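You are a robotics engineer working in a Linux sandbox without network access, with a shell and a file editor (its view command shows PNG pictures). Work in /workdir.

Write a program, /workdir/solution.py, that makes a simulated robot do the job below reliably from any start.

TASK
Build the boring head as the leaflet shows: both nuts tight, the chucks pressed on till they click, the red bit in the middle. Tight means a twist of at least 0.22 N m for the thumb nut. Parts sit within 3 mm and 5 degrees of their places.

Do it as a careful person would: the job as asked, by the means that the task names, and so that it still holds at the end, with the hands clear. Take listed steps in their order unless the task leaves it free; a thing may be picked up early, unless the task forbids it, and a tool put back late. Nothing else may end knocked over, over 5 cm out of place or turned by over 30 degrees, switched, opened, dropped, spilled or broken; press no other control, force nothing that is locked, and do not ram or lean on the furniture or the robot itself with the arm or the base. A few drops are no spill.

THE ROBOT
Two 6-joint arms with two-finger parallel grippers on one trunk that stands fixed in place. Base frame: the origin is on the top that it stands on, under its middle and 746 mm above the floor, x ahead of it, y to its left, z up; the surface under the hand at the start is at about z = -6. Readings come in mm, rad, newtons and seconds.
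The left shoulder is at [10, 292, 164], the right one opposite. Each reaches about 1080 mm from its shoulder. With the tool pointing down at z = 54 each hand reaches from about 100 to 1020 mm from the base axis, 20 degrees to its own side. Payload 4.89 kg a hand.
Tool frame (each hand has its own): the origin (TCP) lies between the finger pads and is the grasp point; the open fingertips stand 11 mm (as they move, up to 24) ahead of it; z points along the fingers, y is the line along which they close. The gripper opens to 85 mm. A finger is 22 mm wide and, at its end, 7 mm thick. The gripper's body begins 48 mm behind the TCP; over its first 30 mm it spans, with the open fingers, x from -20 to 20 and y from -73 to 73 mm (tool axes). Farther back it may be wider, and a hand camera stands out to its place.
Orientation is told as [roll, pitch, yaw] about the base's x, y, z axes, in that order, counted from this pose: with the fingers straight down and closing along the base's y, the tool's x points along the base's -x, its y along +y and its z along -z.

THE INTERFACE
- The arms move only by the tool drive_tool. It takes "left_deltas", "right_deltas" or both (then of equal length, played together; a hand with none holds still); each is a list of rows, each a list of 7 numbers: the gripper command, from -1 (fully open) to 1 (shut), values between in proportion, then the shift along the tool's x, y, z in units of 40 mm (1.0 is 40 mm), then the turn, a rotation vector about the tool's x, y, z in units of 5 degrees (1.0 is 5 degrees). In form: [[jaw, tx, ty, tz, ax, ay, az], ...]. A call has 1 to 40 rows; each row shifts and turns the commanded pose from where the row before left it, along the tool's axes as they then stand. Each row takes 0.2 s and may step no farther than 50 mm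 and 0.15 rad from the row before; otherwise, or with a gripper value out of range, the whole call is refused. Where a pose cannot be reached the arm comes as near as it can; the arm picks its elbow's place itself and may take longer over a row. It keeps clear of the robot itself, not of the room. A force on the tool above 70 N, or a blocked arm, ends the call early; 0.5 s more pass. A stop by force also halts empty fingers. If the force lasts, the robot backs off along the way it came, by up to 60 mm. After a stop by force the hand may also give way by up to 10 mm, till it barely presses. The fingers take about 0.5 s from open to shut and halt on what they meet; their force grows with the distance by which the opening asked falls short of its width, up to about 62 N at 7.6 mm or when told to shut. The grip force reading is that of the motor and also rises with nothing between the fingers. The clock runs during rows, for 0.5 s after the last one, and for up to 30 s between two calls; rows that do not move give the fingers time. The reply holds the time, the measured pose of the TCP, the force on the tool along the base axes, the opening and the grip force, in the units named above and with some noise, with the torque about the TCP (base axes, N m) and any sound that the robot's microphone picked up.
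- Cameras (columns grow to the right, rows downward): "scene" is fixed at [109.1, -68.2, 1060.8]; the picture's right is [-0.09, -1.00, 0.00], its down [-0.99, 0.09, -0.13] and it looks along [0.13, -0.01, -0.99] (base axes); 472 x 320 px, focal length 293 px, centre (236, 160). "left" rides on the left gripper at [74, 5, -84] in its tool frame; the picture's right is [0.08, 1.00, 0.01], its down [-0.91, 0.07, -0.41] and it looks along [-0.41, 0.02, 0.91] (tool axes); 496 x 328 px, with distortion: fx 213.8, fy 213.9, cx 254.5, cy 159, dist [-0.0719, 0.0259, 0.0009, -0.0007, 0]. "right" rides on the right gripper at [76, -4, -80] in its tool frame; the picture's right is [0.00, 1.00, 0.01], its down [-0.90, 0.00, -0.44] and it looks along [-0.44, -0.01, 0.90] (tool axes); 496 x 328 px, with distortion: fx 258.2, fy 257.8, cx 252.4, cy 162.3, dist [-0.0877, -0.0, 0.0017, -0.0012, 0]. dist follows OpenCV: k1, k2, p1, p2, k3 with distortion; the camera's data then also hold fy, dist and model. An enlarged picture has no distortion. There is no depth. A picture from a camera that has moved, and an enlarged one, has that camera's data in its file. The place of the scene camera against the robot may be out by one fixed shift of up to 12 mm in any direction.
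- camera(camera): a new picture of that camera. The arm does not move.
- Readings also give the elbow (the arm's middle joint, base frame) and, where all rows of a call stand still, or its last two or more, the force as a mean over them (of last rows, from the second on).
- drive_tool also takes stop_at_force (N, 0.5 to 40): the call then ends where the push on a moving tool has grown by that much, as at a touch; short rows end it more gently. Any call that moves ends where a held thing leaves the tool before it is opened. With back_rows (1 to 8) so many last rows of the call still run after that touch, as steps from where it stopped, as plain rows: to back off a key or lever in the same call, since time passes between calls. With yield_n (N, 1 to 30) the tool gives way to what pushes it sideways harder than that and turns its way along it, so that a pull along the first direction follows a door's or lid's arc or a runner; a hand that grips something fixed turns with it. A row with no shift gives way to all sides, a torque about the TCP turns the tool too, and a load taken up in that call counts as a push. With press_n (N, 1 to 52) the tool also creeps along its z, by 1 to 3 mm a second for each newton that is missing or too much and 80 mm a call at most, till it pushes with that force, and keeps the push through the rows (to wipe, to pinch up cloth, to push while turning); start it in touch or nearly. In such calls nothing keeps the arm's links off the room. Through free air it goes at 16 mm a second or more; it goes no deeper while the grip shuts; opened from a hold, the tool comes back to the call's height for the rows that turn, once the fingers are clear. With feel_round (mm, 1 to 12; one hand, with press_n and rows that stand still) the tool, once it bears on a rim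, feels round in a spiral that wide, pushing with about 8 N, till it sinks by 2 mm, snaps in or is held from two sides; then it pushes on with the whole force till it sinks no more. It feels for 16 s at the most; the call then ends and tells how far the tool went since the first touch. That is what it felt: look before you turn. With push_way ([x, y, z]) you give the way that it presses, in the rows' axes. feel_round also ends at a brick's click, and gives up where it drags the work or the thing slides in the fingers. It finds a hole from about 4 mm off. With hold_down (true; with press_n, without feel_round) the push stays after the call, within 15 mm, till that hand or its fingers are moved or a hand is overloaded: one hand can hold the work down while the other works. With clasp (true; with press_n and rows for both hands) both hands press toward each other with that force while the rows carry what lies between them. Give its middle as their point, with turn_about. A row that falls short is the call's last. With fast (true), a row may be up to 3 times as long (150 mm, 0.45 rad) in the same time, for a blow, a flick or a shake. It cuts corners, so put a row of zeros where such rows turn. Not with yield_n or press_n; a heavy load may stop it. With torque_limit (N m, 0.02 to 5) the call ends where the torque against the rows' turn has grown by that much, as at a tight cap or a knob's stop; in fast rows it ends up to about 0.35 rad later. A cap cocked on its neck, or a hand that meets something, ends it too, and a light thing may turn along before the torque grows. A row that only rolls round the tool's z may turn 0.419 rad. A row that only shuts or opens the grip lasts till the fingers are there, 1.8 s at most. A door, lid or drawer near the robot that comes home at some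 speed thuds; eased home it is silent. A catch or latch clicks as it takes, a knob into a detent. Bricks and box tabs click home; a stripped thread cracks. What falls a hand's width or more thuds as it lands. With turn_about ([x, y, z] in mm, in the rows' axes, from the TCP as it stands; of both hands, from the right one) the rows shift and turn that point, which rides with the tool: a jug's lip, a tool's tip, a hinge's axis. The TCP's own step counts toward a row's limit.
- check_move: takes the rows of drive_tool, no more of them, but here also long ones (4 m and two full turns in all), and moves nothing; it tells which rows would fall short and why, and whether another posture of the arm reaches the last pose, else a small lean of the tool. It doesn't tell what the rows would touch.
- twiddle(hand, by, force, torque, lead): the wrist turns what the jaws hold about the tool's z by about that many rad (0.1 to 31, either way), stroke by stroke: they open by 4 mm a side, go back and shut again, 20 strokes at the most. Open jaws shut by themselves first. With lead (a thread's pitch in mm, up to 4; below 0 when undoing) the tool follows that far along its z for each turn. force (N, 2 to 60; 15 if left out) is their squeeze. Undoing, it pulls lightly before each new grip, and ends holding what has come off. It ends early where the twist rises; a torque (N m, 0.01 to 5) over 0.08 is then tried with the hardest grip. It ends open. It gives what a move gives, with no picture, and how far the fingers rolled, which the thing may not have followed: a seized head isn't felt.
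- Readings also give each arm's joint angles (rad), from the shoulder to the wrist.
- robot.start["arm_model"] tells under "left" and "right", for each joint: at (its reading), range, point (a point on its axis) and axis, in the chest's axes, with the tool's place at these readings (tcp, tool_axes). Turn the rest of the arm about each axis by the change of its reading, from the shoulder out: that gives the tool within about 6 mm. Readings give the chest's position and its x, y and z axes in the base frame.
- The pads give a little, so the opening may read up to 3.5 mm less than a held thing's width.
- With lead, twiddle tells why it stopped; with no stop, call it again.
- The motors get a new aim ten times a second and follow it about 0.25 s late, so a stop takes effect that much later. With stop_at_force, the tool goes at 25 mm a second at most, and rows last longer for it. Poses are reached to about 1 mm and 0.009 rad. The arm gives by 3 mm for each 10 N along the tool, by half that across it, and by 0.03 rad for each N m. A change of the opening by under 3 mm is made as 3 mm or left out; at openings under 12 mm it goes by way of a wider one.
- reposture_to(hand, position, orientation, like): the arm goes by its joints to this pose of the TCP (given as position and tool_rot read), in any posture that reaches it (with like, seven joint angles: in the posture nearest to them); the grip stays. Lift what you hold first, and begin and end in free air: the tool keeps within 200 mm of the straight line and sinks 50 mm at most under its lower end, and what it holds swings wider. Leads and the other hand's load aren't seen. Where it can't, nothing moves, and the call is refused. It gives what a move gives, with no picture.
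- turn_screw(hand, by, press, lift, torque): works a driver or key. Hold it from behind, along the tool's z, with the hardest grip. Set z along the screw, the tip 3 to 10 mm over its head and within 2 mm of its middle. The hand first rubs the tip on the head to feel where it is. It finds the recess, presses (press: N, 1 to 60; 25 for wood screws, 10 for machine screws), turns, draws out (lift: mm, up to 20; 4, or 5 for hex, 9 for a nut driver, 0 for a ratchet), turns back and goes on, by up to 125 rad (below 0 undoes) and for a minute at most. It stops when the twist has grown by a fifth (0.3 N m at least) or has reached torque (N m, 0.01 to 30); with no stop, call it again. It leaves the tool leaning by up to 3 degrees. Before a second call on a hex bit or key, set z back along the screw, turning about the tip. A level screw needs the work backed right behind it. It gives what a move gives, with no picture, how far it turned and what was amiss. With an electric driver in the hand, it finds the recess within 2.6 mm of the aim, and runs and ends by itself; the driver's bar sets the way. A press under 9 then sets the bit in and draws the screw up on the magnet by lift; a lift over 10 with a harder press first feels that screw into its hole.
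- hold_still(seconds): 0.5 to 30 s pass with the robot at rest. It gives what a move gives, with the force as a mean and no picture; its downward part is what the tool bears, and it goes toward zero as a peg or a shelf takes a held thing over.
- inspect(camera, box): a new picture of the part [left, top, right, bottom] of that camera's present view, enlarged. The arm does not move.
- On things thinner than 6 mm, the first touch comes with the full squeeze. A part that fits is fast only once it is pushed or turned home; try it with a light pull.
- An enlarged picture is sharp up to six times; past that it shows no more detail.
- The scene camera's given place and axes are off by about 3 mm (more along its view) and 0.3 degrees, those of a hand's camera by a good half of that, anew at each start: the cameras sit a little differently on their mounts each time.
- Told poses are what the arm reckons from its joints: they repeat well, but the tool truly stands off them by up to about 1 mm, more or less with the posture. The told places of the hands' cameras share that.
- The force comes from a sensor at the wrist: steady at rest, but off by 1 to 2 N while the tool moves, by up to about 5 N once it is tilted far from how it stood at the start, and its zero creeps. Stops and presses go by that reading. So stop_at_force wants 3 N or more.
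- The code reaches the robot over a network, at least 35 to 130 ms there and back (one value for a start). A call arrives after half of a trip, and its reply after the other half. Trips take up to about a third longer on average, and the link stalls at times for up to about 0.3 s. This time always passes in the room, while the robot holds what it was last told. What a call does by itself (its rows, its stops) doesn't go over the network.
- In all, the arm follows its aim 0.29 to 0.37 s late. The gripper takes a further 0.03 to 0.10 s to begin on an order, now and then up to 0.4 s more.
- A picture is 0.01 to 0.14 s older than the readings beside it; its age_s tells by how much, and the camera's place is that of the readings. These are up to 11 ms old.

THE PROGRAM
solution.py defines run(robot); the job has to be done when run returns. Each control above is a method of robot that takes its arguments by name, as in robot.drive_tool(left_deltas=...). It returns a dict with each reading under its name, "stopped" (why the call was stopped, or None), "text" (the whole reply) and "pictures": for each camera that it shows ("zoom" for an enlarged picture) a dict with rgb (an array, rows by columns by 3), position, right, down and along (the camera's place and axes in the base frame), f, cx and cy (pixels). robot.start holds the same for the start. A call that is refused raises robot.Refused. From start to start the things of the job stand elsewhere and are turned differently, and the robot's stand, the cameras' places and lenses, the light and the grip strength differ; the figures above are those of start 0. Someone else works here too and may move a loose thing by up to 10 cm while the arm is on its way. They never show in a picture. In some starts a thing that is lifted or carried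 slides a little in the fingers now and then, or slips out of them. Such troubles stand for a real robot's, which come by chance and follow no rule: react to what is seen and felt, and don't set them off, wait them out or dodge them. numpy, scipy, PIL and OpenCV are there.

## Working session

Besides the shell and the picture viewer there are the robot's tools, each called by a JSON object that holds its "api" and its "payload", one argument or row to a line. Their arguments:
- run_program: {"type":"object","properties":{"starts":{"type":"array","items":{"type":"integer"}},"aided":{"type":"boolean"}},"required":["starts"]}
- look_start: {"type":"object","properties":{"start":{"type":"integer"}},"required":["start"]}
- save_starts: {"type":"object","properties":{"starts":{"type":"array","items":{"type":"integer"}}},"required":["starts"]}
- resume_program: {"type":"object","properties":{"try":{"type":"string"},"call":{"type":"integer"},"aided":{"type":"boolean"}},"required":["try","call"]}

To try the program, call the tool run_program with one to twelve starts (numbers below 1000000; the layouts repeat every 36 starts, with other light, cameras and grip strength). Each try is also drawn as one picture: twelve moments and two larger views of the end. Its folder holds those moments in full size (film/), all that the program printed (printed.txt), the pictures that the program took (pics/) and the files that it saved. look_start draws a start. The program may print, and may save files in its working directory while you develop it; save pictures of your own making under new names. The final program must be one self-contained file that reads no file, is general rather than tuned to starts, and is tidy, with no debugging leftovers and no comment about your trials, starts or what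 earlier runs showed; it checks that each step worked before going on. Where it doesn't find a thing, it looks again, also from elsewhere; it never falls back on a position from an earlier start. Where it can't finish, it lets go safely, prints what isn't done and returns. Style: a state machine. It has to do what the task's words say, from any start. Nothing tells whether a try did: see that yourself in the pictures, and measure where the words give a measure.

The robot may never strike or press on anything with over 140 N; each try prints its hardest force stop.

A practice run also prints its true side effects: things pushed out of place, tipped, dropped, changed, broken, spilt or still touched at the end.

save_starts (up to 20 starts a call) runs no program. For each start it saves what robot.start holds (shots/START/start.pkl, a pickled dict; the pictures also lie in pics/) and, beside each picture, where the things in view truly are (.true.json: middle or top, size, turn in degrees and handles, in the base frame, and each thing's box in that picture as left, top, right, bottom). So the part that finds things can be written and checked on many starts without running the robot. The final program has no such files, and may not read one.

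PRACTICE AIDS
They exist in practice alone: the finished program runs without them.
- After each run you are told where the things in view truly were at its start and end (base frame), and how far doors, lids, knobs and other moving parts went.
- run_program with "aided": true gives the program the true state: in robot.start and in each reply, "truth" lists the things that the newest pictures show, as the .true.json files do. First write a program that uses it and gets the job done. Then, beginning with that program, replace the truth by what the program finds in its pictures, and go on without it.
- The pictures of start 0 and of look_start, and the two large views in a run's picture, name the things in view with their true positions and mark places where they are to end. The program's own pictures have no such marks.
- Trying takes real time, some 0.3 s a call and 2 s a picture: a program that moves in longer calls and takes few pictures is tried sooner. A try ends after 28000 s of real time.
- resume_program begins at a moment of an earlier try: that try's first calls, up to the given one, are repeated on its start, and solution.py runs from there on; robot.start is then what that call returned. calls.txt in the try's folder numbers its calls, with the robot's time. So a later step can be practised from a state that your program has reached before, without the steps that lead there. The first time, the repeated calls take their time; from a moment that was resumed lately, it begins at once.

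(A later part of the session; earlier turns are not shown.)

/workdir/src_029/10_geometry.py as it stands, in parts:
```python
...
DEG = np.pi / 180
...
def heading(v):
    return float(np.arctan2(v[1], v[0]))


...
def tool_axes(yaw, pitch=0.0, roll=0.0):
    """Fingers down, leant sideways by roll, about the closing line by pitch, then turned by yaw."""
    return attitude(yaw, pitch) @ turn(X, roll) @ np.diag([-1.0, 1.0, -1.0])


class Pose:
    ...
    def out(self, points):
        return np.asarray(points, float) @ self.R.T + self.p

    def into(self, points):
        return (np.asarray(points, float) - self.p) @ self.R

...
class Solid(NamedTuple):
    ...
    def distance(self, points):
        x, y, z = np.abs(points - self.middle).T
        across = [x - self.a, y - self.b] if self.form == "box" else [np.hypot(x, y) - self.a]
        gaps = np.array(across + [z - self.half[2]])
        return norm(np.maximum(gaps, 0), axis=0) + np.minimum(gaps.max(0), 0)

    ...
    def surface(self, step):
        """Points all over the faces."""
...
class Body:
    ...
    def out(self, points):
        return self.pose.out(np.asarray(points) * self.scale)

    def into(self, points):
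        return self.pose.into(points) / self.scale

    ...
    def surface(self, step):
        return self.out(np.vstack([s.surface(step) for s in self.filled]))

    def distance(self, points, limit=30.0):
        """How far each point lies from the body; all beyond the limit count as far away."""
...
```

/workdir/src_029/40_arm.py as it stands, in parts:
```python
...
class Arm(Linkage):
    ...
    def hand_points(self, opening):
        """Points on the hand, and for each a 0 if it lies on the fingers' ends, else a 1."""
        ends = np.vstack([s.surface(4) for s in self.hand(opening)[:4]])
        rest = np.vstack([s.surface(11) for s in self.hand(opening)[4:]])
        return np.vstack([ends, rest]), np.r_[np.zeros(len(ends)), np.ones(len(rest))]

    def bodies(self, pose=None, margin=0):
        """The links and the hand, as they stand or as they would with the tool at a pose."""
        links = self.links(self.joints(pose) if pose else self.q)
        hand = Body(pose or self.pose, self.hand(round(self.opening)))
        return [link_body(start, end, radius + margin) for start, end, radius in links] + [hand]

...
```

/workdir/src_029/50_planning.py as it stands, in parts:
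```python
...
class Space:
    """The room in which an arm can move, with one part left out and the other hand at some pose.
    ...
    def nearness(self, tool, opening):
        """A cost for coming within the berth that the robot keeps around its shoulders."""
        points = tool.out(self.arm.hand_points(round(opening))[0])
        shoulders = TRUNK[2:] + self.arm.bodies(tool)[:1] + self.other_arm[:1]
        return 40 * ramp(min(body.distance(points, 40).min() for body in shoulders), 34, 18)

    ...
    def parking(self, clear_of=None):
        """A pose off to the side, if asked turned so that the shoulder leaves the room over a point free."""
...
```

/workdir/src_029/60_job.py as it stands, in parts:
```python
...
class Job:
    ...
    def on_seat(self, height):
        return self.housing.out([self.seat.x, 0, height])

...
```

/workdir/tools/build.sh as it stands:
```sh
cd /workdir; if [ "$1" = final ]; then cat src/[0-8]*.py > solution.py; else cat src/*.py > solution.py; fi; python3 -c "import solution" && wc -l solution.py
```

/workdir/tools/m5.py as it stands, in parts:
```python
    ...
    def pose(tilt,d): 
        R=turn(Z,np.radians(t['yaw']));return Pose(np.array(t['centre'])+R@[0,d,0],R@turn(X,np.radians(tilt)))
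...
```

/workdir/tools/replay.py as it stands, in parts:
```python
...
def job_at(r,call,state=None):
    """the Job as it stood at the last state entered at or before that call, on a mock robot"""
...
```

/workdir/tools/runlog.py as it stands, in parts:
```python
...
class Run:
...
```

```bash
cd /workdir && cat src/20_models.py src/22_tables.py src/35_scene.py
```

```text
# ---------------------------------------------------------------- the things of the job

SPINDLES_AT, STUDS_AT = (-40, 0, 40), (-88, 88)
BITS_AT, RIBS_AT = (-90, -50, -10), (40, 85)


class Kind:
    """A sort of thing at its nominal size, with its foot at the origin and its axis along z.

    paint is the colour that it shows at the mark's points and as far as spread around them,
    when it is seen at a slant to its axis that lies between the two slants.
    rests are the tilts at which it can lie, the handiest first.
    period is the turn about its axis after which it looks the same, 0 for a round thing.
    """

    def __init__(self, name, solids, paint, mark, spread, rests=(0,), period=0.0, slants=(0, 90)):
        self.name, self.solids, self.paint, self.spread, self.period = name, tuple(solids), paint, spread, period
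        self.mark, self.rests, self.slants = np.array(mark, float), np.array(rests) * DEG, np.array(slants) * DEG
        self.large = solids[0].form == "box"


def bit_kind(name, paint):
    solids = [tube(10, 0, 24), tube(10, 24, 30), tube(6.4, 30, 63), tube(7.8, 63, 66), tube(1, 66, 70)]
    return Kind(name, solids, paint, [Z * z for z in range(28, 56, 4)], 6, (91,), slants=(12, 90))


def wood_kind(name, details):
    mark = list(product(range(-96, 97, 16), (-15, 15), [20]))
    return Kind(name, [box(220, 60, 0, 20)] + details, "wood", mark, 16, period=np.pi)


HOUSING = Kind("housing",
               [box(260, 90, 0, 6), box(200, 56, 6, 30)] + [tube(26.8, 30, x=x) for x in SPINDLES_AT]
               + [tube(8, 30, 79, x) for x in STUDS_AT] + [tube(6, 80, x=x) for x in STUDS_AT],
               "dark",
               [(x, y, 6) for x in range(-120, 121, 12) for y in range(-36, 37, 12) if abs(x) > 100 or abs(y) > 28],
               9, period=np.pi)
COVER = Kind("cover",
             [box(200, 56, 0, 30)] + [tube(d, 30, x=x) for x in SPINDLES_AT for d in (10.9, 16.6)]
             + [tube(8.7, 30, x=x) for x in STUDS_AT],
             "yellow", np.vstack([circle(6.9, 30) + X * x for x in SPINDLES_AT]), 4, period=np.pi)
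RACK = wood_kind("rack", [box(6, 40, 20, 27, x) for x in RIBS_AT] + [tube(10.6, 20, x=x) for x in BITS_AT])
BOARD = wood_kind("board", [])
LEAFLET = Kind("leaflet",
               [box(300, 420, -1, 0, -150), box(63.4, 183, 0, None, -45.5, 99.5), box(39.5, 141, 0, None, -45.5, 99.5)]
               + [tube(14.5, 0, None, -45.5, 99.5 + 0.705 * y) for y in SPINDLES_AT],
               "dark", list(product((-20, -45, -71), range(20, 181, 20), [0])), 16, (60,), 2 * np.pi)
BEARING = Kind("bearing", [tube(26, 0, 12)] + [tube(d, z) for d in (10.4, 13.8, 22.4) for z in (0, 12)],
               "red", circle(9, 12), 4, (0, 90), slants=(0, 70))
SPINDLE = Kind("spindle",
               [tube(10, 2.5, 10.8), tube(14.4, 10.8, 13), Solid("gear", 22.1, 22.1, 13, 22.4), tube(10, 22.4, 60),
                tube(7.4, 0), tube(7.4, 63)],
               "yellow", circle(16, 18), 5, (0, 37, 113), TOOTH)
MOUNTED = Kind("spindle in its bearing", BEARING.solids[:1] + SPINDLE.solids[2:],
               "yellow", SPINDLE.mark, 5, (0, 55, 113), TOOTH)
BEARING_WALL = Kind("bearing's wall", BEARING.solids[:1], "edgy", circle(13), 0)
GEARED = SPINDLE, MOUNTED
WASHER = Kind("washer", [tube(21.5, 0.2, 3.8), tube(8.9, 0), tube(8.9, 4)], "edgy", circle(11, 4), 7, (0, 20, 37))
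NUT = Kind("nut", [tube(16, 0, 6), tube(29.3, 6, 16), tube(8.7, 0), tube(8.7, 16)],
           "dark", circle(9, 12), 6, (0, 90, 180))
CHUCK = Kind("chuck", [tube(21, 0, 14), tube(18, 14, 46), tube(10.4, 0), tube(10.4, 46)],
             "dark", circle(5, 7), 4, (0, 93, 180), slants=(40, 90))
BITS = RED_BIT, BLACK_BIT = bit_kind("red bit", "red"), bit_kind("black bit", "dark")


def stable(kind, tilt):
    """Whether a part stays at that tilt on the bare table."""
    upright = tilt < 10 * DEG
    return not upright if kind in BITS else upright or kind is not WASHER


class Thing(Body):
    """A thing of some kind where it is believed to be; score tells how well the pictures bore that out."""

    def __init__(self, kind, pose, scale):
        super().__init__(pose, kind.solids, scale)
        self.kind, self.score, self.troubles, self.laid_at = kind, 0.0, 0, []

    def at(self, pose):
        return Thing(self.kind, pose, self.scale)

    def resting(self, point):
        """Turned as it is, with its mark over the point and its lowest edge at the point's height."""
        shift = point - self.out(self.kind.mark.mean(0))
        shift[2] = point[2] - min(self.out(s.creases()[:, :3])[:, 2].min() for s in self.solids)
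        return self.at(self.pose.shifted(shift))


class Grip(NamedTuple):
    """A way to hold a part, in its nominal measures.

    The fingers point at its axis at a height, leant from it by so many degrees, and end beyond it.
    They may stand aside along the tool's x, be rolled about its z, and feel on for what lies under the part.
    """
    width: float
    height: float
    lean: float = 0
    beyond: float = 0
    cost: float = 0
    aside: float = 0
    roll: float = 0
    feel: float = 0


SPINDLE_GRIPS = [Grip(10, 30), Grip(10, 44, cost=2), Grip(10, 38, 15, 4, 3), Grip(10, 42, 30, 6, 5),
                 Grip(10, 45, 45, 6, 7), Grip(10, 48, 55, 5, 8), Grip(10, 44, 75, 2, 9), Grip(10, 43, 98, 4, 10),
                 Grip(44, 18, 113, 7, 12)]
BIT_GRIPS = [Grip(7.6, 38), Grip(7.6, 42, 20, 4, 4), Grip(7.6, 44, 45, -6.3, 8, feel=2),
             Grip(10, 26, 90, 3.4, 10, feel=2), Grip(10, 2, 90, 3.4, 11, feel=2), Grip(7.6, 66, 90, 2.4, 12, feel=2)]
GRIPS = {
    BEARING: [Grip(26, 5), Grip(26, 7.6, cost=3), Grip(26, 4.5, 15, cost=5), Grip(26, 13.9, 30, 8, 7),
              Grip(26, 13.4, 45, 5.7, 9), Grip(26, 8, 55, 3, 10, aside=5), Grip(26, 6, 90, 7, 10),
              Grip(12, 6, 90, 4, 12, roll=90)],
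    SPINDLE: SPINDLE_GRIPS,
    MOUNTED: SPINDLE_GRIPS,
    COVER: [Grip(56, 8), Grip(56, 8, cost=3, aside=20), Grip(56, 22, cost=4), Grip(56, 12, 20, cost=5)],
    WASHER: [Grip(22, 1.1, feel=2), Grip(22, 1.1, cost=3, aside=6, feel=2),
             Grip(22, 4, 15, 2, 6, aside=7, feel=3), Grip(22, 4.5, 25, 2, 10, aside=7, feel=3),
             *(Grip(22, 3.8, lean, 2, lean / 3, aside=9, feel=3) for lean in (35, 45, 55))],
    NUT: [Grip(29.3, 6), Grip(29.3, 9.5, cost=3), Grip(29.3, 7, 15, cost=4), Grip(29.3, 8, 30, cost=6),
          Grip(29.3, 13, 45, 5, 8), Grip(29.3, 1.4, 135, 7.5, 8), Grip(29.3, 14, 55, 4, 10),
          Grip(29.3, 11, 90, 7, 10), Grip(29.3, 13.5, 180, cost=10), Grip(16, 8, 90, 4, 12, roll=90)],
    CHUCK: [Grip(18, 20), Grip(18, 24, 20, 2, 3), Grip(18, 24, 46, -0.5, 4), Grip(18, 36, 46, -0.5, 7),
            Grip(18, 30, 90, 7, 8), Grip(18, 28, 65, 3, 9), Grip(21, 4, 90, 7, 9), Grip(18, 43, 90, 7, 9),
            Grip(18, 30, 90, 2.2, 10), Grip(18, 34, 115, 3, 10), Grip(21, 8, 115, 4, 10), Grip(18, 41, 65, 3, 10),
            Grip(18, 36, 135, -1, 11), Grip(21, 12, 135, 1, 11), Grip(21, -3, 90, 4, 11), Grip(18, 49, 90, 4, 11),
            Grip(46, 23, 90, 7, 12, roll=90), Grip(46, 23, 90, 7, 13, aside=6, roll=90),
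            Grip(46, 23, 90, 1.5, 14, roll=90), Grip(46, 23, 90, 5, 15, aside=11, roll=90)],
    RED_BIT: BIT_GRIPS,
    BLACK_BIT: BIT_GRIPS,
}


class Seat(NamedTuple):
    """A part's place: x along the housing, and the nominal heights of its foot over the housing's foot.

    At entry it meets what it goes on, below caught it can only be on it, and at home it is seated.
    A push fit has a face, that far over its foot, on which it is pressed home.
    """
    kind: Kind
    x: float
    entry: float
    caught: float
    home: float
    face: float = 0


SEATS = ([Seat(BEARING, x, 30, 28.6, 24, 12) for x in SPINDLES_AT]
         + [Seat(SPINDLE, x, 36, 33.6, 24.6, 23.6) for x in SPINDLES_AT[::-1]]
         + [Seat(COVER, 0, 87.6, 35, 30)]
         + [Seat(WASHER, x, 80, 64, 60) for x in STUDS_AT]
         + [Seat(NUT, x, 80, 76, 64) for x in STUDS_AT]
         + [Seat(CHUCK, x, 87.6, 74, 65.6, 46) for x in SPINDLES_AT]
         + [Seat(RED_BIT if x == 0 else BLACK_BIT, x, 111.6, 98, 92.2) for x in SPINDLES_AT])
MOUNTED_SEAT = Seat(MOUNTED, 0, 30.6, 29.2, 24.6, 23.6)
BLOCK_TOP, RACK_HOLE_FLOOR = 30.0, 4.5
THREAD_PITCH, NUT_TORQUE, FIRM_PUSH = 1.25, 0.32, 52


# ---------------------------------------------------------------- what is where

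FAINT, LIKELY, PROMISING, SURE = 0.28, 0.4, 0.47, 0.54

# The room around the housing, which is bolted to the middle of the bench; x points away from the robot.
WORK_AREA = box(760, 1230, -50, 50, 20)
SIDE_WALL = box(3000, 200, -700, 1500, 0, -720)
LEAFLET_ROOM, UNKNOWN_ROOM = box(400, 900, 0, 290, 420), box(1200, 1400, 0, 290)


class Scene:
    """All that is known of the table and the things on it, and the seats that are still to be filled."""

    def __init__(self):
        self.table, self.scale, self.todo = -6.0, 1.0, list(SEATS)
        self.things, self.seated, self.doubted = [], [], []
        self.place_bench(Pose([280, 90, 0]))

    def place_bench(self, pose):
        """Lays out the area to be searched: around the housing, and till that is found, ahead of the robot."""
        cells, shape = Chart.GRID.reshape(-1, 3), Chart.GRID.shape[:2]
        free = np.all([body.distance(cells) > 4 for body in TRUNK], axis=0)
        self.bench, self.top = pose, (free & (Body(pose, [WORK_AREA]).distance(cells) < 0)).reshape(shape)
        self.unseen = self.top.copy()

    @property
    def fixtures(self):
        """The wall, and the leaflet with its props or else all the room in which it may stand."""
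        props = [Body(t.pose, [box(300, 420, -130, 2, -150)], t.scale) for t in self.of(LEAFLET)]
        doubt = Body(self.bench, [LEAFLET_ROOM if self.of(HOUSING) else UNKNOWN_ROOM])
        return [Body(self.bench, [SIDE_WALL])] + (props or [doubt])

    @property
    def large(self):
        return [t for t in self.things if t.kind.large]

    def of(self, kind):
        return [t for t in self.things if t.kind is kind]

    def loose(self, *kinds):
        return [t for t in self.things if t.kind in kinds and t not in self.seated]

    def besides(self, thing):
        return [t for t in self.things if t is not thing]

    def ground(self, points):
        """The height of the level face on which a thing would lie at each point."""
        heights = np.full(len(points), self.table)
        for thing in self.large:
            local = thing.into(points)
            for solid in thing.filled:
                if solid.form == "box" and thing.pose.tilt < 0.1:
                    over = np.all(np.abs(local - solid.middle)[:, :2] < solid.half[:2], axis=1)
                    heights[over] = np.maximum(heights[over], thing.out(Z * solid.z1)[2])
        return heights

    def guesses(self, kind, point, yaw):
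        """The ways in which a thing of the kind may lie with its mark near the point."""
        levels = np.unique(self.ground(point + np.vstack([circle(4), circle(9), circle(14)])))
        for level, tilt in product([self.table] if kind.large else levels, kind.rests):
            if kind.large:
                yaws, spins = [yaw + a + b for a in np.arange(0, kind.period, np.pi) for b in (-0.06, 0, 0.06)], [0]
            elif tilt:
                yaws, spins = np.arange(0, 360, 12) * DEG, [0, 0.5]
            else:
                yaws, spins = [0], [0, 0.25, 0.5, 0.75]
            turns = [attitude(a, tilt) @ turn(Z, b) for a in yaws for b in {spin * kind.period for spin in spins}]
            for axes, scale in product(turns, (0.94, 1, 1.06) if kind is LEAFLET else [self.scale]):
                yield Thing(kind, Pose(R=axes), scale).resting(np.r_[point[:2], level])

    def identify(self, kind, point, yaw, views, freedom):
        """The best reading, if any, of what lies near the point as a thing of the kind."""
        guesses = list(self.guesses(kind, point, yaw))
        views = views_of(guesses[0], views)
        if not kind.large:
            around = point + circle(15)
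            views = sorted(views, key=lambda v: -v.shows(around, self.large).sum() * v.pixels_per_mm(point))[:3]
        reach, reaches = (24, (14, 8, 5, 3)) if kind.large else (10, (4, 3, 2))
        ranked = [t for t in sweep(guesses, views, reach) if self.is_credible(t, views)]
        firsts = list({(round(t.pose.tilt, 1), t.pose.z @ ranked[0].pose.z < -0.5): t for t in ranked[::-1]}.values())
        readings = [fit(t, views, freedom, reaches, self.large) for t in dict.fromkeys(ranked[:3] + firsts)]
        return best_first(t for t in readings if self.is_credible(t, views))[:1]

    def is_credible(self, thing, views):
        """A small thing must show its paint if it lies, be propped if it leans and not be sunk into anything."""
        if thing.kind.large:
            return True
        if abs(thing.pose.z[2]) < 0.5 and not views_of_paint(thing, views):
            return False
        gaps = np.array([body.distance(thing.surface(5)) for body in TRUNK + self.large])
        return np.mean(gaps < -2.5, axis=1).max() < 0.12 and (stable(thing.kind, thing.pose.tilt) or gaps.min() < 4)

    def spot(self, kind, chart, tries, freedom=slack()):
        """Readings of the clearest patches of the kind's paint that no known thing accounts for."""
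        known = [t for t in self.things if t.score > SURE and t.kind.large == kind.large]
        fresh = ((point, yaw) for point, yaw in chart.patches(kind, self.scale)
                 if not any(t.distance(point[None])[0] < 3 for t in known)
                 and (kind is not LEAFLET or Body(self.bench, [LEAFLET_ROOM]).distance(point[None])[0] < 0))
        return [thing for point, yaw in islice(fresh, tries)
                for thing in self.identify(kind, point, yaw, chart.views, freedom)]

    def bits_in(self, rack, views):
        """Readings of a red and of a black bit in each of the rack's holes."""
        bits = [Thing(kind, Pose(rack.out([x, 0, RACK_HOLE_FLOOR])), self.scale) for x in BITS_AT for kind in BITS]
        return [fit(bit, views, slack((2, 2, 0.3)), (3, 2), self.large) for bit in bits]

    def admit(self, readings):
        """Takes up the readings that are likely, have not been found wanting and do not clash with better ones."""
        for thing in best_first(t for t in readings if t.score > LIKELY):
            if any(same(thing, t) for t in self.doubted):
                continue
            rivals = [t for t in self.things if clash(thing, t) and not (thing.kind in BITS and t.kind is RACK)]
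            alike = best_first(t for t in self.of(thing.kind) if t not in rivals)
            rivals += alike[self.count(thing.kind) - 1:]
            if all(t.score < thing.score and t.kind.large <= thing.kind.large for t in rivals):
                self.things = [t for t in self.things if t not in rivals] + [thing]
                self.doubted = [t for t in self.doubted if t not in rivals]

    def doubt(self, part):
        """Keeps a part only for want of a better one, or not at all if it is unlikely."""
        part.score = min(part.score, SURE)
        self.doubted.append(part)
        if part.score <= LIKELY:
            self.things = self.besides(part)

    def count(self, kind):
        """How many things of the kind there are in all."""
        if kind.large:
            return 2 - len(self.of(RACK)) if kind is BOARD else 1
        return sum(item.kind is kind for item in self.todo + self.seated)

    def lacks(self, kind):
        return sum(t.score > SURE for t in self.of(kind)) < self.count(kind)

    def find_housing(self, views):
        """Finds the housing, and by it the table's height and the size of all things."""
        readings = self.spot(HOUSING, Chart(views, self), 5, slack((8, 8, 4), scale=0.05))
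        for reading, scale in product(best_first(readings)[:2], (0.93, 0.98, 1.02, 1.07)):
            self.admit([fit(Thing(HOUSING, reading.pose, scale), views, slack((8, 8, 4), scale=0.03), (5, 3, 2))])
        for housing in self.of(HOUSING):
            self.table, self.scale = housing.pose.p[2], housing.scale
            self.place_bench(Pose(housing.pose.p, attitude(wrap(housing.pose.yaw - np.pi / 2, np.pi))))

    def find_large(self, views):
        for kind, tries in ((LEAFLET, 4), (BOARD, 4), (COVER, 10)):
            if self.lacks(kind):
                self.admit(self.spot(kind, Chart(views, self), tries, slack(scale=0.04 * (kind is LEAFLET))))

    def find_rack(self, views):
        """Takes that board for the rack, and that way round, at whose holes bits are seen."""
        def evidence(rack):
            return np.mean(sorted(bit.score for bit in self.bits_in(rack, views))[-3:])

        racks = [Thing(RACK, t.pose.spun(t.middle, angle), self.scale) for t in self.of(BOARD) for angle in (0, np.pi)]
        rack = max(racks, key=evidence, default=None)
        if rack and evidence(rack) > FAINT:
            rack.score = 1.0
            self.admit([rack])

    def find_small(self, views, tries, focus=True):
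        """Looks for the parts that are missing; what the views show of the cells in focus counts as searched."""
        chart = Chart(views, self)
        seen = np.any(chart.shown, axis=0) & focus | ~self.top
        self.unseen &= cv2.erode(seen.astype(np.uint8), np.ones((9, 9))) == 0
        if self.lacks(RACK):
            self.find_rack(views)
        self.admit([bit for rack in self.of(RACK) for bit in self.bits_in(rack, views)])
        for kinds in (GEARED, [BEARING], [CHUCK, NUT], [WASHER], BITS):
            self.admit([reading for kind in kinds if self.lacks(kind) for reading in self.spot(kind, chart, tries)])

    def find_bearing_on(self, spindle, views):
        """Where the views show a bearing on a spindle's journal, takes the two for one part with one seat."""
        others = self.besides(spindle)
        seen = fit(spindle.at(spindle.pose), views, slack((2, 2, 1)), (4, 3, 2), others)
        wall = fit(Thing(BEARING_WALL, seen.pose, self.scale), views, slack((0.5, 0.5, 1)), (3, 2), others + [seen])
        if seen.score > LIKELY and wall.score > LIKELY:
            mounted = Thing(MOUNTED, spindle.pose, self.scale)
            mounted.score, self.things = spindle.score, others + [mounted]
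            last = [seat for seat in self.todo if seat.kind is BEARING][-1]
            self.todo = [MOUNTED_SEAT._replace(x=seat.x) if seat is last else seat
                         for seat in self.todo if (seat.kind, seat.x) != (SPINDLE, last.x)]

    def cells_near(self, point, radius):
        return self.top & (norm((Chart.GRID - point)[..., :2], axis=2) < radius)

    def blind_spot(self, near):
        """A point amid a part of the table that is still to be searched, near the given one; None if there is none."""
        share = cv2.GaussianBlur(self.unseen.astype(np.float32), (0, 0), 20) * self.unseen
        costs = np.where(share > 0.08, norm(Chart.GRID - near, axis=2) - 250 * share, np.inf)
        return Chart.GRID.reshape(-1, 3)[costs.argmin()] if costs.min() < np.inf else None

    def confirm(self, part, views):
        """Measures a part and its neighbours in close views; it scores 0 unless the last view still shows it."""
        kind, others = part.kind, self.besides(part)
        readings = [fit(part.at(part.pose), views, slack((3, 3, len(views))), (4, 3, 2), others)]
        if not kind.large:
            readings += self.identify(kind, part.out(kind.mark.mean(0)), 0, views, slack())
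        readings = [fit(t, views, slack((2, 2, 0.7)), (1.5,), others) for t in readings]
        best = max(readings, key=lambda t: t.score + 0.02 * (t.pose.tilt < DEG))
        if len(views) > 1:
            askew = fit(best.at(best.pose), views, slack((3, 3, 4), (8, 8, 8)), (4, 3, 2, 1.5), others)
            if askew.score > best.score + 0.04:
                best = askew
        part.score = best.score if likeness(best, views[-1:], others) > FAINT else 0.0
        if part.score <= LIKELY:
            return
        sunk = self.table - best.surface(2)[:, 2].min()
        part.pose = best.pose.shifted(sunk * Z * (sunk > -1.5))
        for other in others:
            if other.kind not in (HOUSING, LEAFLET) and other not in self.seated and gap_between(other, part) < 25:
                self.refine(other, views)

    def refine(self, thing, views):
        freedom = slack((1, 1, 0.3), (0, 0, 30 / thing.radius))
        seen = fit(thing.at(thing.pose), views, freedom, (3, 2), self.besides(thing))
        if seen.score > LIKELY:
            thing.pose = seen.pose


def gap_between(a, b):
    return a.distance(b.surface(8)).min()


def clash(a, b):
    """Whether two bodies would take up the same room."""
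    apart, (small, big) = norm(a.middle - b.middle), sorted((a, b), key=lambda t: t.radius)
    if apart > a.radius + b.radius:
        return False
    return (apart < 9 or np.mean(big.distance(small.surface(5)) < -2.5) > 0.12
            or small.distance(big.surface(5)).min() < -5)


def same(a, b):
    return a.kind is b.kind and norm(a.middle - b.middle) < 6 and angle_between(a.pose.z, b.pose.z) < 15 * DEG
```

```bash
cd /workdir && cat src/30_vision.py; sed -n '/^class Body/,$p' src/10_geometry.py; cat tools/replay.py
```

```text
# ---------------------------------------------------------------- seeing

FAINT_EDGE = 0.2
MOUNT_SLACK = (2.0, 2.0, 0.5, 0.004, 0.004, 0.004)


def slack(shift=(8, 8, 1), twist=(0, 0, 10), scale=0.0):
    """How far a fit may be expected to shift (mm), turn (degrees) and scale a thing."""
    return np.r_[shift, np.array(twist) * DEG, scale]


def sample(image, pixels, mode=cv2.INTER_LINEAR):
    """The image's values at a two-dimensional array of pixels."""
    return cv2.remap(image, np.clip(pixels, -9, 9999).astype(np.float32), None, mode)


def camera_pose(picture):
    return Pose(picture["position"], np.c_[picture["right"], picture["down"], picture["along"]])


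class View:
    """An enlarged picture of a hand camera; blockers are the robot's parts as they then stood."""

    def __init__(self, picture, arm, blockers):
        self.arm, self.tool_axes, self.blockers = arm, arm.pose.R, blockers
        self.told = camera_pose(picture)
        self.f, self.centre = picture["f"], np.array([picture["cx"], picture["cy"]]) - 0.5
        self.rgb = np.asarray(picture["rgb"], np.uint8)
        self.size = np.array(self.rgb.shape[1::-1])

    @property
    def camera(self):
        shift, twist = self.arm.mount.reshape(2, 3) @ self.tool_axes.T
        return Pose(self.told.p + shift + self.arm.offset, turn(twist) @ self.told.R)

    def project(self, points):
        local = self.camera.into(points)
        return local[..., :2] / np.maximum(local[..., 2:], 1) * self.f + self.centre

    def pixels_per_mm(self, point):
        return self.f / max(self.camera.into(point)[2], 30)

    def shows(self, points, bodies=()):
        """Which points lie in the picture with nothing known before them."""
        pixels, eye = self.project(points), self.camera.p
        shown = np.all((pixels > 2) & (pixels < self.size - 3), axis=1)
        for body, grow in [(b, -0.25) for b in bodies] + [(b, 0.7) for b in self.blockers]:
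            if shown.any():
                shown[shown] = ~body.hides(points[shown], eye, grow)
        return shown

    @lru_cache(24)
    def edge_map(self, coarseness):
        """Per pixel, the contrast's direction as a doubled angle, and its strength."""
        blur = 0.8 * 1.5 ** coarseness
        image = cv2.GaussianBlur(np.sqrt(self.rgb.astype(np.float32) + 10), (0, 0), blur)
        gy, gx = np.gradient(image * float(np.hypot(blur, 1)), axis=(0, 1))
        xx, xy, yy = (m @ np.ones(3, np.float32) for m in (gx * gx, gx * gy, gy * gy))
        return np.dstack([xx - yy, 2 * xy, xx + yy])

    @lru_cache(32)
    def paint_map(self, paint):
        """Per pixel, how well its colour, taken against that of the light table top, suits the paint."""
        if paint == "edgy":
            return ramp(np.sqrt(self.edge_map(0)[..., 2]), FAINT_EDGE, 3 * FAINT_EDGE)
        tone = np.log(cv2.GaussianBlur(self.rgb.astype(np.float32) + 10, (0, 0), 0.8))
        some = tone[::4, ::4].reshape(-1, 3)
        r, g, b = np.moveaxis(tone - np.median(some[some.min(1) >= np.percentile(some.min(1), 70)], axis=0), 2, 0)
        red, yellow = r - g, g - b
        return {"red": ramp(red - 0.6 * np.maximum(yellow, 0), 0.06, 0.3),
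                "yellow": ramp(yellow - np.maximum(red - 0.3, 0), 0.1, 0.6),
                "wood": ramp(red + yellow, 0.12, 0.35),
                "dark": ramp(-(r + g + b) / 3 - red - yellow, 0.2, 0.8)}[paint]

    def outline(self, thing, others=()):
        """The points of a thing's edges that should show, and the edges' normals in the picture."""
        eye = thing.into(self.camera.p)
        rows = np.vstack([solid.outline(eye) for solid in thing.solids])
        rows = rows[np.abs((unit(rows[:, :3] - eye) * rows[:, 3:]).sum(1)) < 0.985]
        rows = rows[self.shows(thing.out(rows[:, :3]), [thing, *others])]
        points = thing.out(rows[:, :3])
        along = unit(self.project(thing.out(rows[:, :3] + 0.01 * rows[:, 3:])) - self.project(points))
        return points, np.c_[-along[:, 1], along[:, 0]]

    def contrast(self, pixels, normals, blur):
        """For a row of pixels per normal: the contrast along it, and how much that is like an edge."""
        coarseness = round(np.log(max(blur / 0.8, 1)) / np.log(1.5))
        a, b, whole = np.moveaxis(sample(self.edge_map(coarseness), pixels, cv2.INTER_CUBIC), -1, 0)
        nx, ny = normals.T[..., None]
        along = (nx * nx - ny * ny) * a + 2 * nx * ny * b
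        return np.sqrt(np.maximum(along, 0)), np.clip(along / (np.abs(whole) + FAINT_EDGE ** 2), -1, 1)

    def edges_near(self, points, normals, reach):
        """Along each normal: how many pixels away edges lie, and how clear they are."""
        step = max(0.5, reach / 16)
        ticks = np.arange(-17, 18) * step
        pixels = self.project(points)[:, None] + ticks[:, None] * normals[:, None]
        contrast, clear = self.contrast(pixels, normals, step)
        before, here, after = contrast[:, :-2], contrast[:, 1:-1], contrast[:, 2:]
        peak = (here > before) & (here >= after)
        offsets = ticks[1:-1] + peak * step * (before - after) / np.minimum(2 * (before - 2 * here + after), -1e-6)
        return offsets, peak * np.maximum(clear[:, 1:-1], 0)

    def leverage(self, thing, points, normals, axes):
        """How the edges move in the picture with the thing's pose and scale and with the camera's mount."""
        camera = self.camera
        local = camera.into(points)
        slope = np.c_[normals, -(normals * local[:, :2]).sum(1) / local[:, 2]] * (self.f / local[:, 2:]) @ camera.R.T
        lever = points - thing.middle
        return np.c_[slope @ axes, np.cross(lever, slope) @ axes, (slope * (points - thing.pose.p)).sum(1),
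                     -slope @ self.tool_axes, np.cross(slope, points - camera.p) @ self.tool_axes]


def views_of(body, views):
    """The views in whose frame some of the body may lie."""
    return [v for v in views if np.all(np.abs(v.project(body.middle) - v.size / 2)
                                       < v.size / 2 + 0.8 * body.radius * v.pixels_per_mm(body.middle))]


def fit(thing, views, freedom, reaches, others=(), axes=np.eye(3), arm=None):
    """Moves a thing till its edges lie on those of the pictures, looking as far as each reach in turn.

    With an arm given, the mount of that arm's camera is corrected as well.
    """
    freedom = np.r_[freedom, MOUNT_SLACK if arm else np.zeros(6)]
    moved, views = np.zeros(13), views_of(thing, views)
    for reach in reaches:
        terms = []
        for view in views:
            points, normals = view.outline(thing, others)
            if len(points):
                zoom, each = view.pixels_per_mm(thing.middle), np.ones(len(points))
                terms.append((view.leverage(thing, points, normals, axes) * freedom,
                              *view.edges_near(points, normals, reach * zoom), zoom * each))
        if not terms:
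            break
        leverage, offsets, clear, zoom = (np.concatenate(column) for column in zip(*terms))
        step = np.zeros(13)
        for spread in np.geomspace(reach / 2, reach / 6, 10):
            miss = (offsets - (leverage @ step)[:, None]) / np.maximum(spread * zoom, 0.8)[:, None]
            weights = clear * np.exp(-0.5 * miss ** 2)
            total = weights.sum(1) + 1e-9
            trust = total / (total + 0.3) / ((0.8 * zoom) ** 2 + 2)
            step = np.linalg.solve(leverage.T @ (leverage * trust[:, None]) + np.eye(13),
                                   leverage.T @ (trust * (weights * offsets).sum(1) / total) - moved)
        moved += step
        step *= freedom
        twist, middle = turn(axes @ step[3:6]), thing.middle
        thing.pose = Pose(middle + axes @ step[:3] + twist @ (thing.pose.p - middle), twist @ thing.pose.R)
        thing.scale *= 1 + step[6]
        if arm:
            arm.mount = arm.mount + step[7:]
    thing.score = likeness(thing, views, others)
    return thing


def views_of_paint(thing, views):
    """The views that look at the thing from a side on which it is painted."""
    least, most = thing.kind.slants
    return [v for v in views if np.cos(most) <= abs(unit(v.camera.p - thing.middle) @ thing.pose.z) <= np.cos(least)]


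def painted(thing, views, others=()):
    """How well the pictures show the thing's paint at its mark, from 0 to 1; middling where none of them can."""
    mark, views = thing.out(thing.kind.mark), views_of_paint(thing, views)
    values = [value for v in views
              for value in sample(v.paint_map(thing.kind.paint), v.project(mark)[None])[0][v.shows(mark, others)]]
    return float(np.mean(values)) if values else 0.0 if views else 0.36


def balance(normals, weights):
    """The weight of some edges, which counts in full only if they run in all directions alike."""
    return 2 * np.sqrt(abs(np.linalg.det(normals.T * weights @ normals)))


def likeness(thing, views, others=()):
    """The share of a thing's edges that the pictures show in place, lowered where its colour is missing."""
    found, expected, count = 0.0, 1e-6, 0
    for view in views:
        points, normals = view.outline(thing, others)
        if len(points):
            offsets, clear = view.edges_near(points, normals, 0)
            tolerance = np.hypot(0.45 * view.pixels_per_mm(thing.middle), 1.0)
            found += balance(normals, (clear * np.exp(-0.5 * (offsets / tolerance) ** 2)).max(1))
            expected += balance(normals, 1)
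            count += len(points)
    enough = max(count + 10, 0.2 * sum(len(solid.creases()) for solid in thing.solids))
    return found / expected * count / enough * (0.5 + 0.5 * ramp(painted(thing, views, others), 0.05, 0.4))


def best_first(things):
    return sorted(things, key=lambda thing: -thing.score)


def sweep(things, views, reach):
    """Shifts each of some guesses at one place over the table to where its edges suit the pictures best."""
    ticks = np.linspace(-reach, reach, 15)
    shifts = np.array(list(product(ticks, ticks, [0])))
    for thing in things:
        edges, paint, count = np.zeros(len(shifts)), np.zeros(len(shifts)), 15
        mark = thing.out(thing.kind.mark)
        for view in views:
            points, normals = (rows[::2] for rows in view.outline(thing))
            if len(points):
                moves = view.project(mark.mean(0) + shifts) - view.project(mark.mean(0))
                blur = reach / 14 * view.pixels_per_mm(mark[0])
                edges += view.contrast(view.project(points)[:, None] + moves, normals, blur)[1].sum(0)
                colours = sample(view.paint_map(thing.kind.paint), view.project(mark)[:, None] + moves)
                paint += colours.mean(0) * len(points)
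                count += len(points)
        scores = (edges + 0.3 * paint) / count
        thing.pose, thing.score = thing.pose.shifted(shifts[scores.argmax()]), scores.max()
    return best_first(things)


class Chart:
    """The views laid out over the table top and over the large things that stand on it."""

    CELL = 3.0
    GRID = np.stack(np.meshgrid(np.arange(-120, 720, CELL), np.arange(-780, 690, CELL), [0.0]), -1)[:, :, 0]

    def __init__(self, views, scene):
        self.views, self.points = views, self.GRID.copy()
        flat = self.points.reshape(-1, 3)
        flat[:, 2] = scene.ground(flat)
        self.shown = [v.shows(flat + 12 * Z, scene.large).reshape(scene.top.shape) & scene.top for v in views]

    def paint(self, paint, height=0.0):
        total = np.zeros(self.points.shape[:2], np.float32)
        for view, shown in zip(self.views, self.shown):
            total += sample(view.paint_map(paint), view.project(self.points + height * Z)) * shown
        return total / np.maximum(sum(self.shown), 1)

    def patches(self, kind, scale):
        """Places and headings at which the kind's paint stands out, the clearest first."""
        mark = scale * kind.mark @ attitude(0, kind.rests[0]).T
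        paint, height = self.paint(kind.paint, mark[:, 2].mean()), mark[:, 2].mean()
        mark = (mark - mark.mean(0))[:, :2] / self.CELL
        size = int(norm(mark, axis=1).max() + kind.spread / self.CELL + 5)
        cells = np.stack(np.meshgrid(*2 * [np.arange(-size, size + 1)]), -1)
        best, turned = np.zeros((2, *paint.shape))
        for yaw in np.arange(0, 180, 4 if kind.large else 45) * DEG:
            beyond = norm((cells @ turn(Z, yaw)[:2, :2])[:, :, None] - mark, axis=3).min(2) - kind.spread / self.CELL
            inside, around = ramp(beyond, 0.5, -0.5), ramp(beyond, 0, 1) * ramp(beyond, 4, 3)
            response = cv2.filter2D(paint, -1, inside / inside.sum() - around / around.sum())
            best, turned = np.maximum(best, response), np.where(response > best, yaw, turned)
        while best.max() > 0.05:
            row, column = np.unravel_index(best.argmax(), best.shape)
            yield self.points[row, column] + height * Z, turned[row, column]
            cv2.circle(best, (int(column), int(row)), min(size - 3, 12), 0, -1)


class Body:
    """Solids at a pose."""

    def __init__(self, pose, solids, scale=1.0):
        self.pose, self.solids, self.scale = pose, tuple(solids), scale
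        self.filled = [s for s in solids if s.z1 > s.z0]

    def out(self, points):
        return self.pose.out(np.asarray(points) * self.scale)

    def into(self, points):
        return self.pose.into(points) / self.scale

    @property
    def middle(self):
        return self.out(bounds(self.solids)[0])

    @property
    def radius(self):
        return norm(bounds(self.solids)[1]) * self.scale

    @property
    def height(self):
        return max(s.z1 for s in self.solids) * self.scale

    def surface(self, step):
        return self.out(np.vstack([s.surface(step) for s in self.filled]))

    def distance(self, points, limit=30.0):
        """How far each point lies from the body; all beyond the limit count as far away."""
        local, (middle, half) = self.into(points), bounds(self.solids)
        near = (np.abs(local - middle) - half).max(1) * self.scale < limit
        result = np.full(len(local), 999.0)
        if near.any():
            result[near] = np.min([s.distance(local[near]) for s in self.filled], axis=0) * self.scale
        return result

    def hides(self, points, eye, grow=-0.25):
        """Which of the points the body hides from the eye."""
        rays, toward = points - eye, self.middle - eye
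        share = np.clip(rays @ toward / (rays ** 2).sum(1), 0, 1)
        hidden = norm(toward - rays * share[:, None], axis=1) < self.radius + 2 * abs(grow)
        if hidden.any():
            local, local_eye = self.into(points[hidden]), self.into(eye)
            hidden[hidden] = np.any([s.hides(local, local_eye, grow) for s in self.filled], axis=0)
        return hidden


exec(open('/workdir/tools/runlog.py').read())
_m=open('/workdir/tools/mock.py').read();exec(_m[_m.index('from scipy'):_m.index("if __name__")])
KK={k.name:k for k in list(globals().values()) if isinstance(k,Kind)}
KK["stand"]=BOARD;ORDER=[s.kind for s in SEATS+[MOUNTED_SEAT]]
def job_at(r,call,state=None):
    """the Job as it stood at the last state entered at or before that call, on a mock robot"""
    S=pickle.load(open(r.d+'/scenes.pkl','rb'));c,n,todo,th=[e for e in S if e[0]<=call and state in(None,e[1])][-1]
    st=dict(r.start,pictures={'left':r.reply(1)['pictures']['left'],'right':r.reply(2)['pictures']['right']})
    rb=Mock(st);j=Job(rb);sc=j.scene;sc.table,sc.scale=r.table,r.scale;sc.todo=SEATS[len(SEATS)-todo:]
    for k,p,R,s,q,seated,me in th:
        t=Thing(KK[k],Pose(p,R),s);t.score=q;sc.things.append(t)
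        if seated: sc.seated.append(t)
        if me: j.part=t
    sc.seated.sort(key=lambda t:(ORDER.index(t.kind),j.housing.into(t.middle)[0]))
    sc.place_bench(Pose(j.housing.pose.p,attitude(wrap(j.housing.pose.yaw-np.pi/2,np.pi))))
    e=next(e[2] for e in r.log[c::-1] if 'left_position' in e[2])
    for a in j.arms:
        rb.P[a.name]=Pose(e[a.name+'_position'],tool_axes(*e[a.name+'_tool_rot'][::-1]));a.calibrated=True
    for a in j.arms:a.note(rb.reply())
    return j
def top(j,c,half=130,extra=(),k=2.5):
    g=np.arange(-half,half,1/k);P=np.stack(np.meshgrid(c[0]-g,c[1]-g,indexing='ij'),-1).reshape(-1,2);H=np.zeros(len(P))
    for z in (2,5,9,15,22,28,45,70,100,160):
        for b in j.scene.things+j.scene.fixtures+TRUNK:
            H[b.distance(np.c_[P,np.full(len(P),j.scene.table+z)],1)<0]=z
    im=cv2.applyColorMap((np.sqrt(H/160)*255).astype(np.uint8).reshape(len(g),-1),cv2.COLORMAP_VIRIDIS)
    for pts,col in extra:
        for p in pts: cv2.circle(im,(int((c[1]-p[1]+half)*k),int((c[0]-p[0]+half)*k)),1,col,-1)
    return im
def crop(v,t,T,rad=45,size=300):
    im=cv2.copyMakeBorder(draw(v,T,k=4),900,900,900,900,0);c=(v.project(t.middle)*4).astype(int)+900;h=int(rad*v.pixels_per_mm(t.middle)*4)
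    return cv2.resize(im[c[1]-h:c[1]+h,c[0]-h:c[0]+h],(size,size),interpolation=cv2.INTER_AREA)
def who(sp,tool,opening=85,load=None):
    B=sp.bodies;out=[]
    if sp.arm.joints(tool,.15) is None: return 'ik',sp.arm.joints(tool,9)
    g=sp.gaps(tool,opening,load,.15);i=int(g.argmin());M,R=sp.middles,sp.radii;w='self/table'
    for k,b in enumerate(B):
        sp.bodies=B[:k]+B[k+1:];sp.middles=np.delete(M,k,0);sp.radii=np.delete(R,k)
        if sp.gaps(tool,opening,load,.15)[i]>g[i]+.01: w=getattr(getattr(b,'kind',0),'name',f'body{k-len(B)}')
    sp.bodies,sp.middles,sp.radii=B,M,R
    return round(g[i]),w,(f'link{(i-len(g)+36)//9+2}' if i>=len(g)-36 else 'hand')
def holding(name,call,side,width):
    r=Run(name);j=job_at(r,call,'INSERT');a=j.arm=j.arms[side];a.load=Load(j.part,a.pose.inv()*j.part.pose,width*r.scale);j.robot.o[a.name]=a.opening=a.asked=a.load.width;return r,j,a
def why(sp,goal,opening):
    start=sp.arm.pose;ends=[(e.p[:2],sp.room(e,opening)) for e in (start,goal)];print('start',start.p,sp.arm.q,'ends',[round(e[1],1) for e in ends],who(sp,start,opening,sp.arm.load),'goal q',sp.arm.joints(goal))
    least=lambda pose:min(CRUISE_GAP,*(gap+.1*norm(pose.p[:2]-xy)-3 for xy,gap in ends))
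    for h in max(start.p[2],goal.p[2])+np.array([0,35,70,120,190,280]):
        ac=sp.swings([start,goal],h);P=through([start,*ac,goal],ROW_SHIFT,ROW_TWIST)
        bad=[(i,p.p.round(),who(sp,p,opening,sp.arm.load),round(least(p))) for i,p in enumerate(P) if sp.room(p,opening)<=least(p)]
        print('  h',round(h),len(ac),len(P),len(bad),bad[:2])
```

```bash
cd /workdir && export OMP_NUM_THREADS=1 OPENBLAS_NUM_THREADS=1 && sh tools/build.sh >/dev/null && python3 - <<'E'
exec(open('/workdir/tools/replay.py').read())
r=Run('030_start107');j=job_at(r,137,'RECOVER');a=j.arms[0];o=a.other
print(a.pose.p,a.q,o.q)
sp=Space(a,j.scene)
for z in (44,60,70,79,90,105,130,160,200):
    t=Pose([260.3,-210.5,z],tool_axes(-0.85))
    P=t.out(a.hand_points(0)[0]);B=o.bodies()
    d=[b.distance(P,300).min() for b in B[:3]];i=B[0].distance(P,300).argmin()
    own=a.bodies(t)
    print(z,np.round(d),t.into(P[i]).round(),'links',[round(min(b.distance(l.surface(10),300).min() for b in B)) for l in own[2:6]],round(sp.nearness(t,0),1))
spo=Space(o,j.scene)
for pt in (None,j.on_seat(0),np.array([208,-18,0]),np.array([131,-230,0]),np.array([232,-338,0]),np.array([161,-157,0])):
    p=spo.parking(pt);print(pt,p.p,heading(p.p-o.shoulder)/DEG)
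E
```

```text
[ 258.2 -207.3   79.2] [1.06 0.53 1.6  2.12 1.58 0.22] [-0.71 -0.42  1.75  1.34  1.57 -0.42]
44 [ 12.  46. 213.] [-20. -63. -85.] links [164, 204, 109, 57] 40.0
60 [ 12.  37. 201.] [-20. -63. -85.] links [171, 208, 114, 67] 40.0
70 [ 12.  33. 193.] [-20. -63. -85.] links [175, 208, 115, 68] 40.0
79 [ 12.  31. 186.] [-20. -63. -85.] links [178, 209, 115, 69] 40.0
90 [ 12.  31. 178.] [-20. -63. -85.] links [183, 209, 116, 71] 40.0
105 [ 12.  31. 168.] [-20. -63. -85.] links [188, 210, 117, 73] 40.0
130 [ 12.  31. 151.] [-20. -63. -85.] links [197, 211, 119, 77] 40.0
160 [ 12.  33. 134.] [-20. -63. -57.] links [207, 213, 121, 82] 40.0
200 [ 18.  36. 116.] [-10. -63. -38.] links [218, 214, 123, 87] 40.0
None [ 380.36 -517.94  404.  ] -17.0
[ 260.7  -210.37   -8.51] [ 392.5  -379.17  404.  ] 6.999999999999998
[208 -18   0] [ 380.36 -517.94  404.  ] -17.0
[ 131 -230    0] [ 378.6  -316.48  404.  ] 18.000000000000004
[ 232 -338    0] [ 378.6  -316.48  404.  ] 18.000000000000004
[ 161 -157    0] [ 378.6  -316.48  404.  ] 18.000000000000004
```

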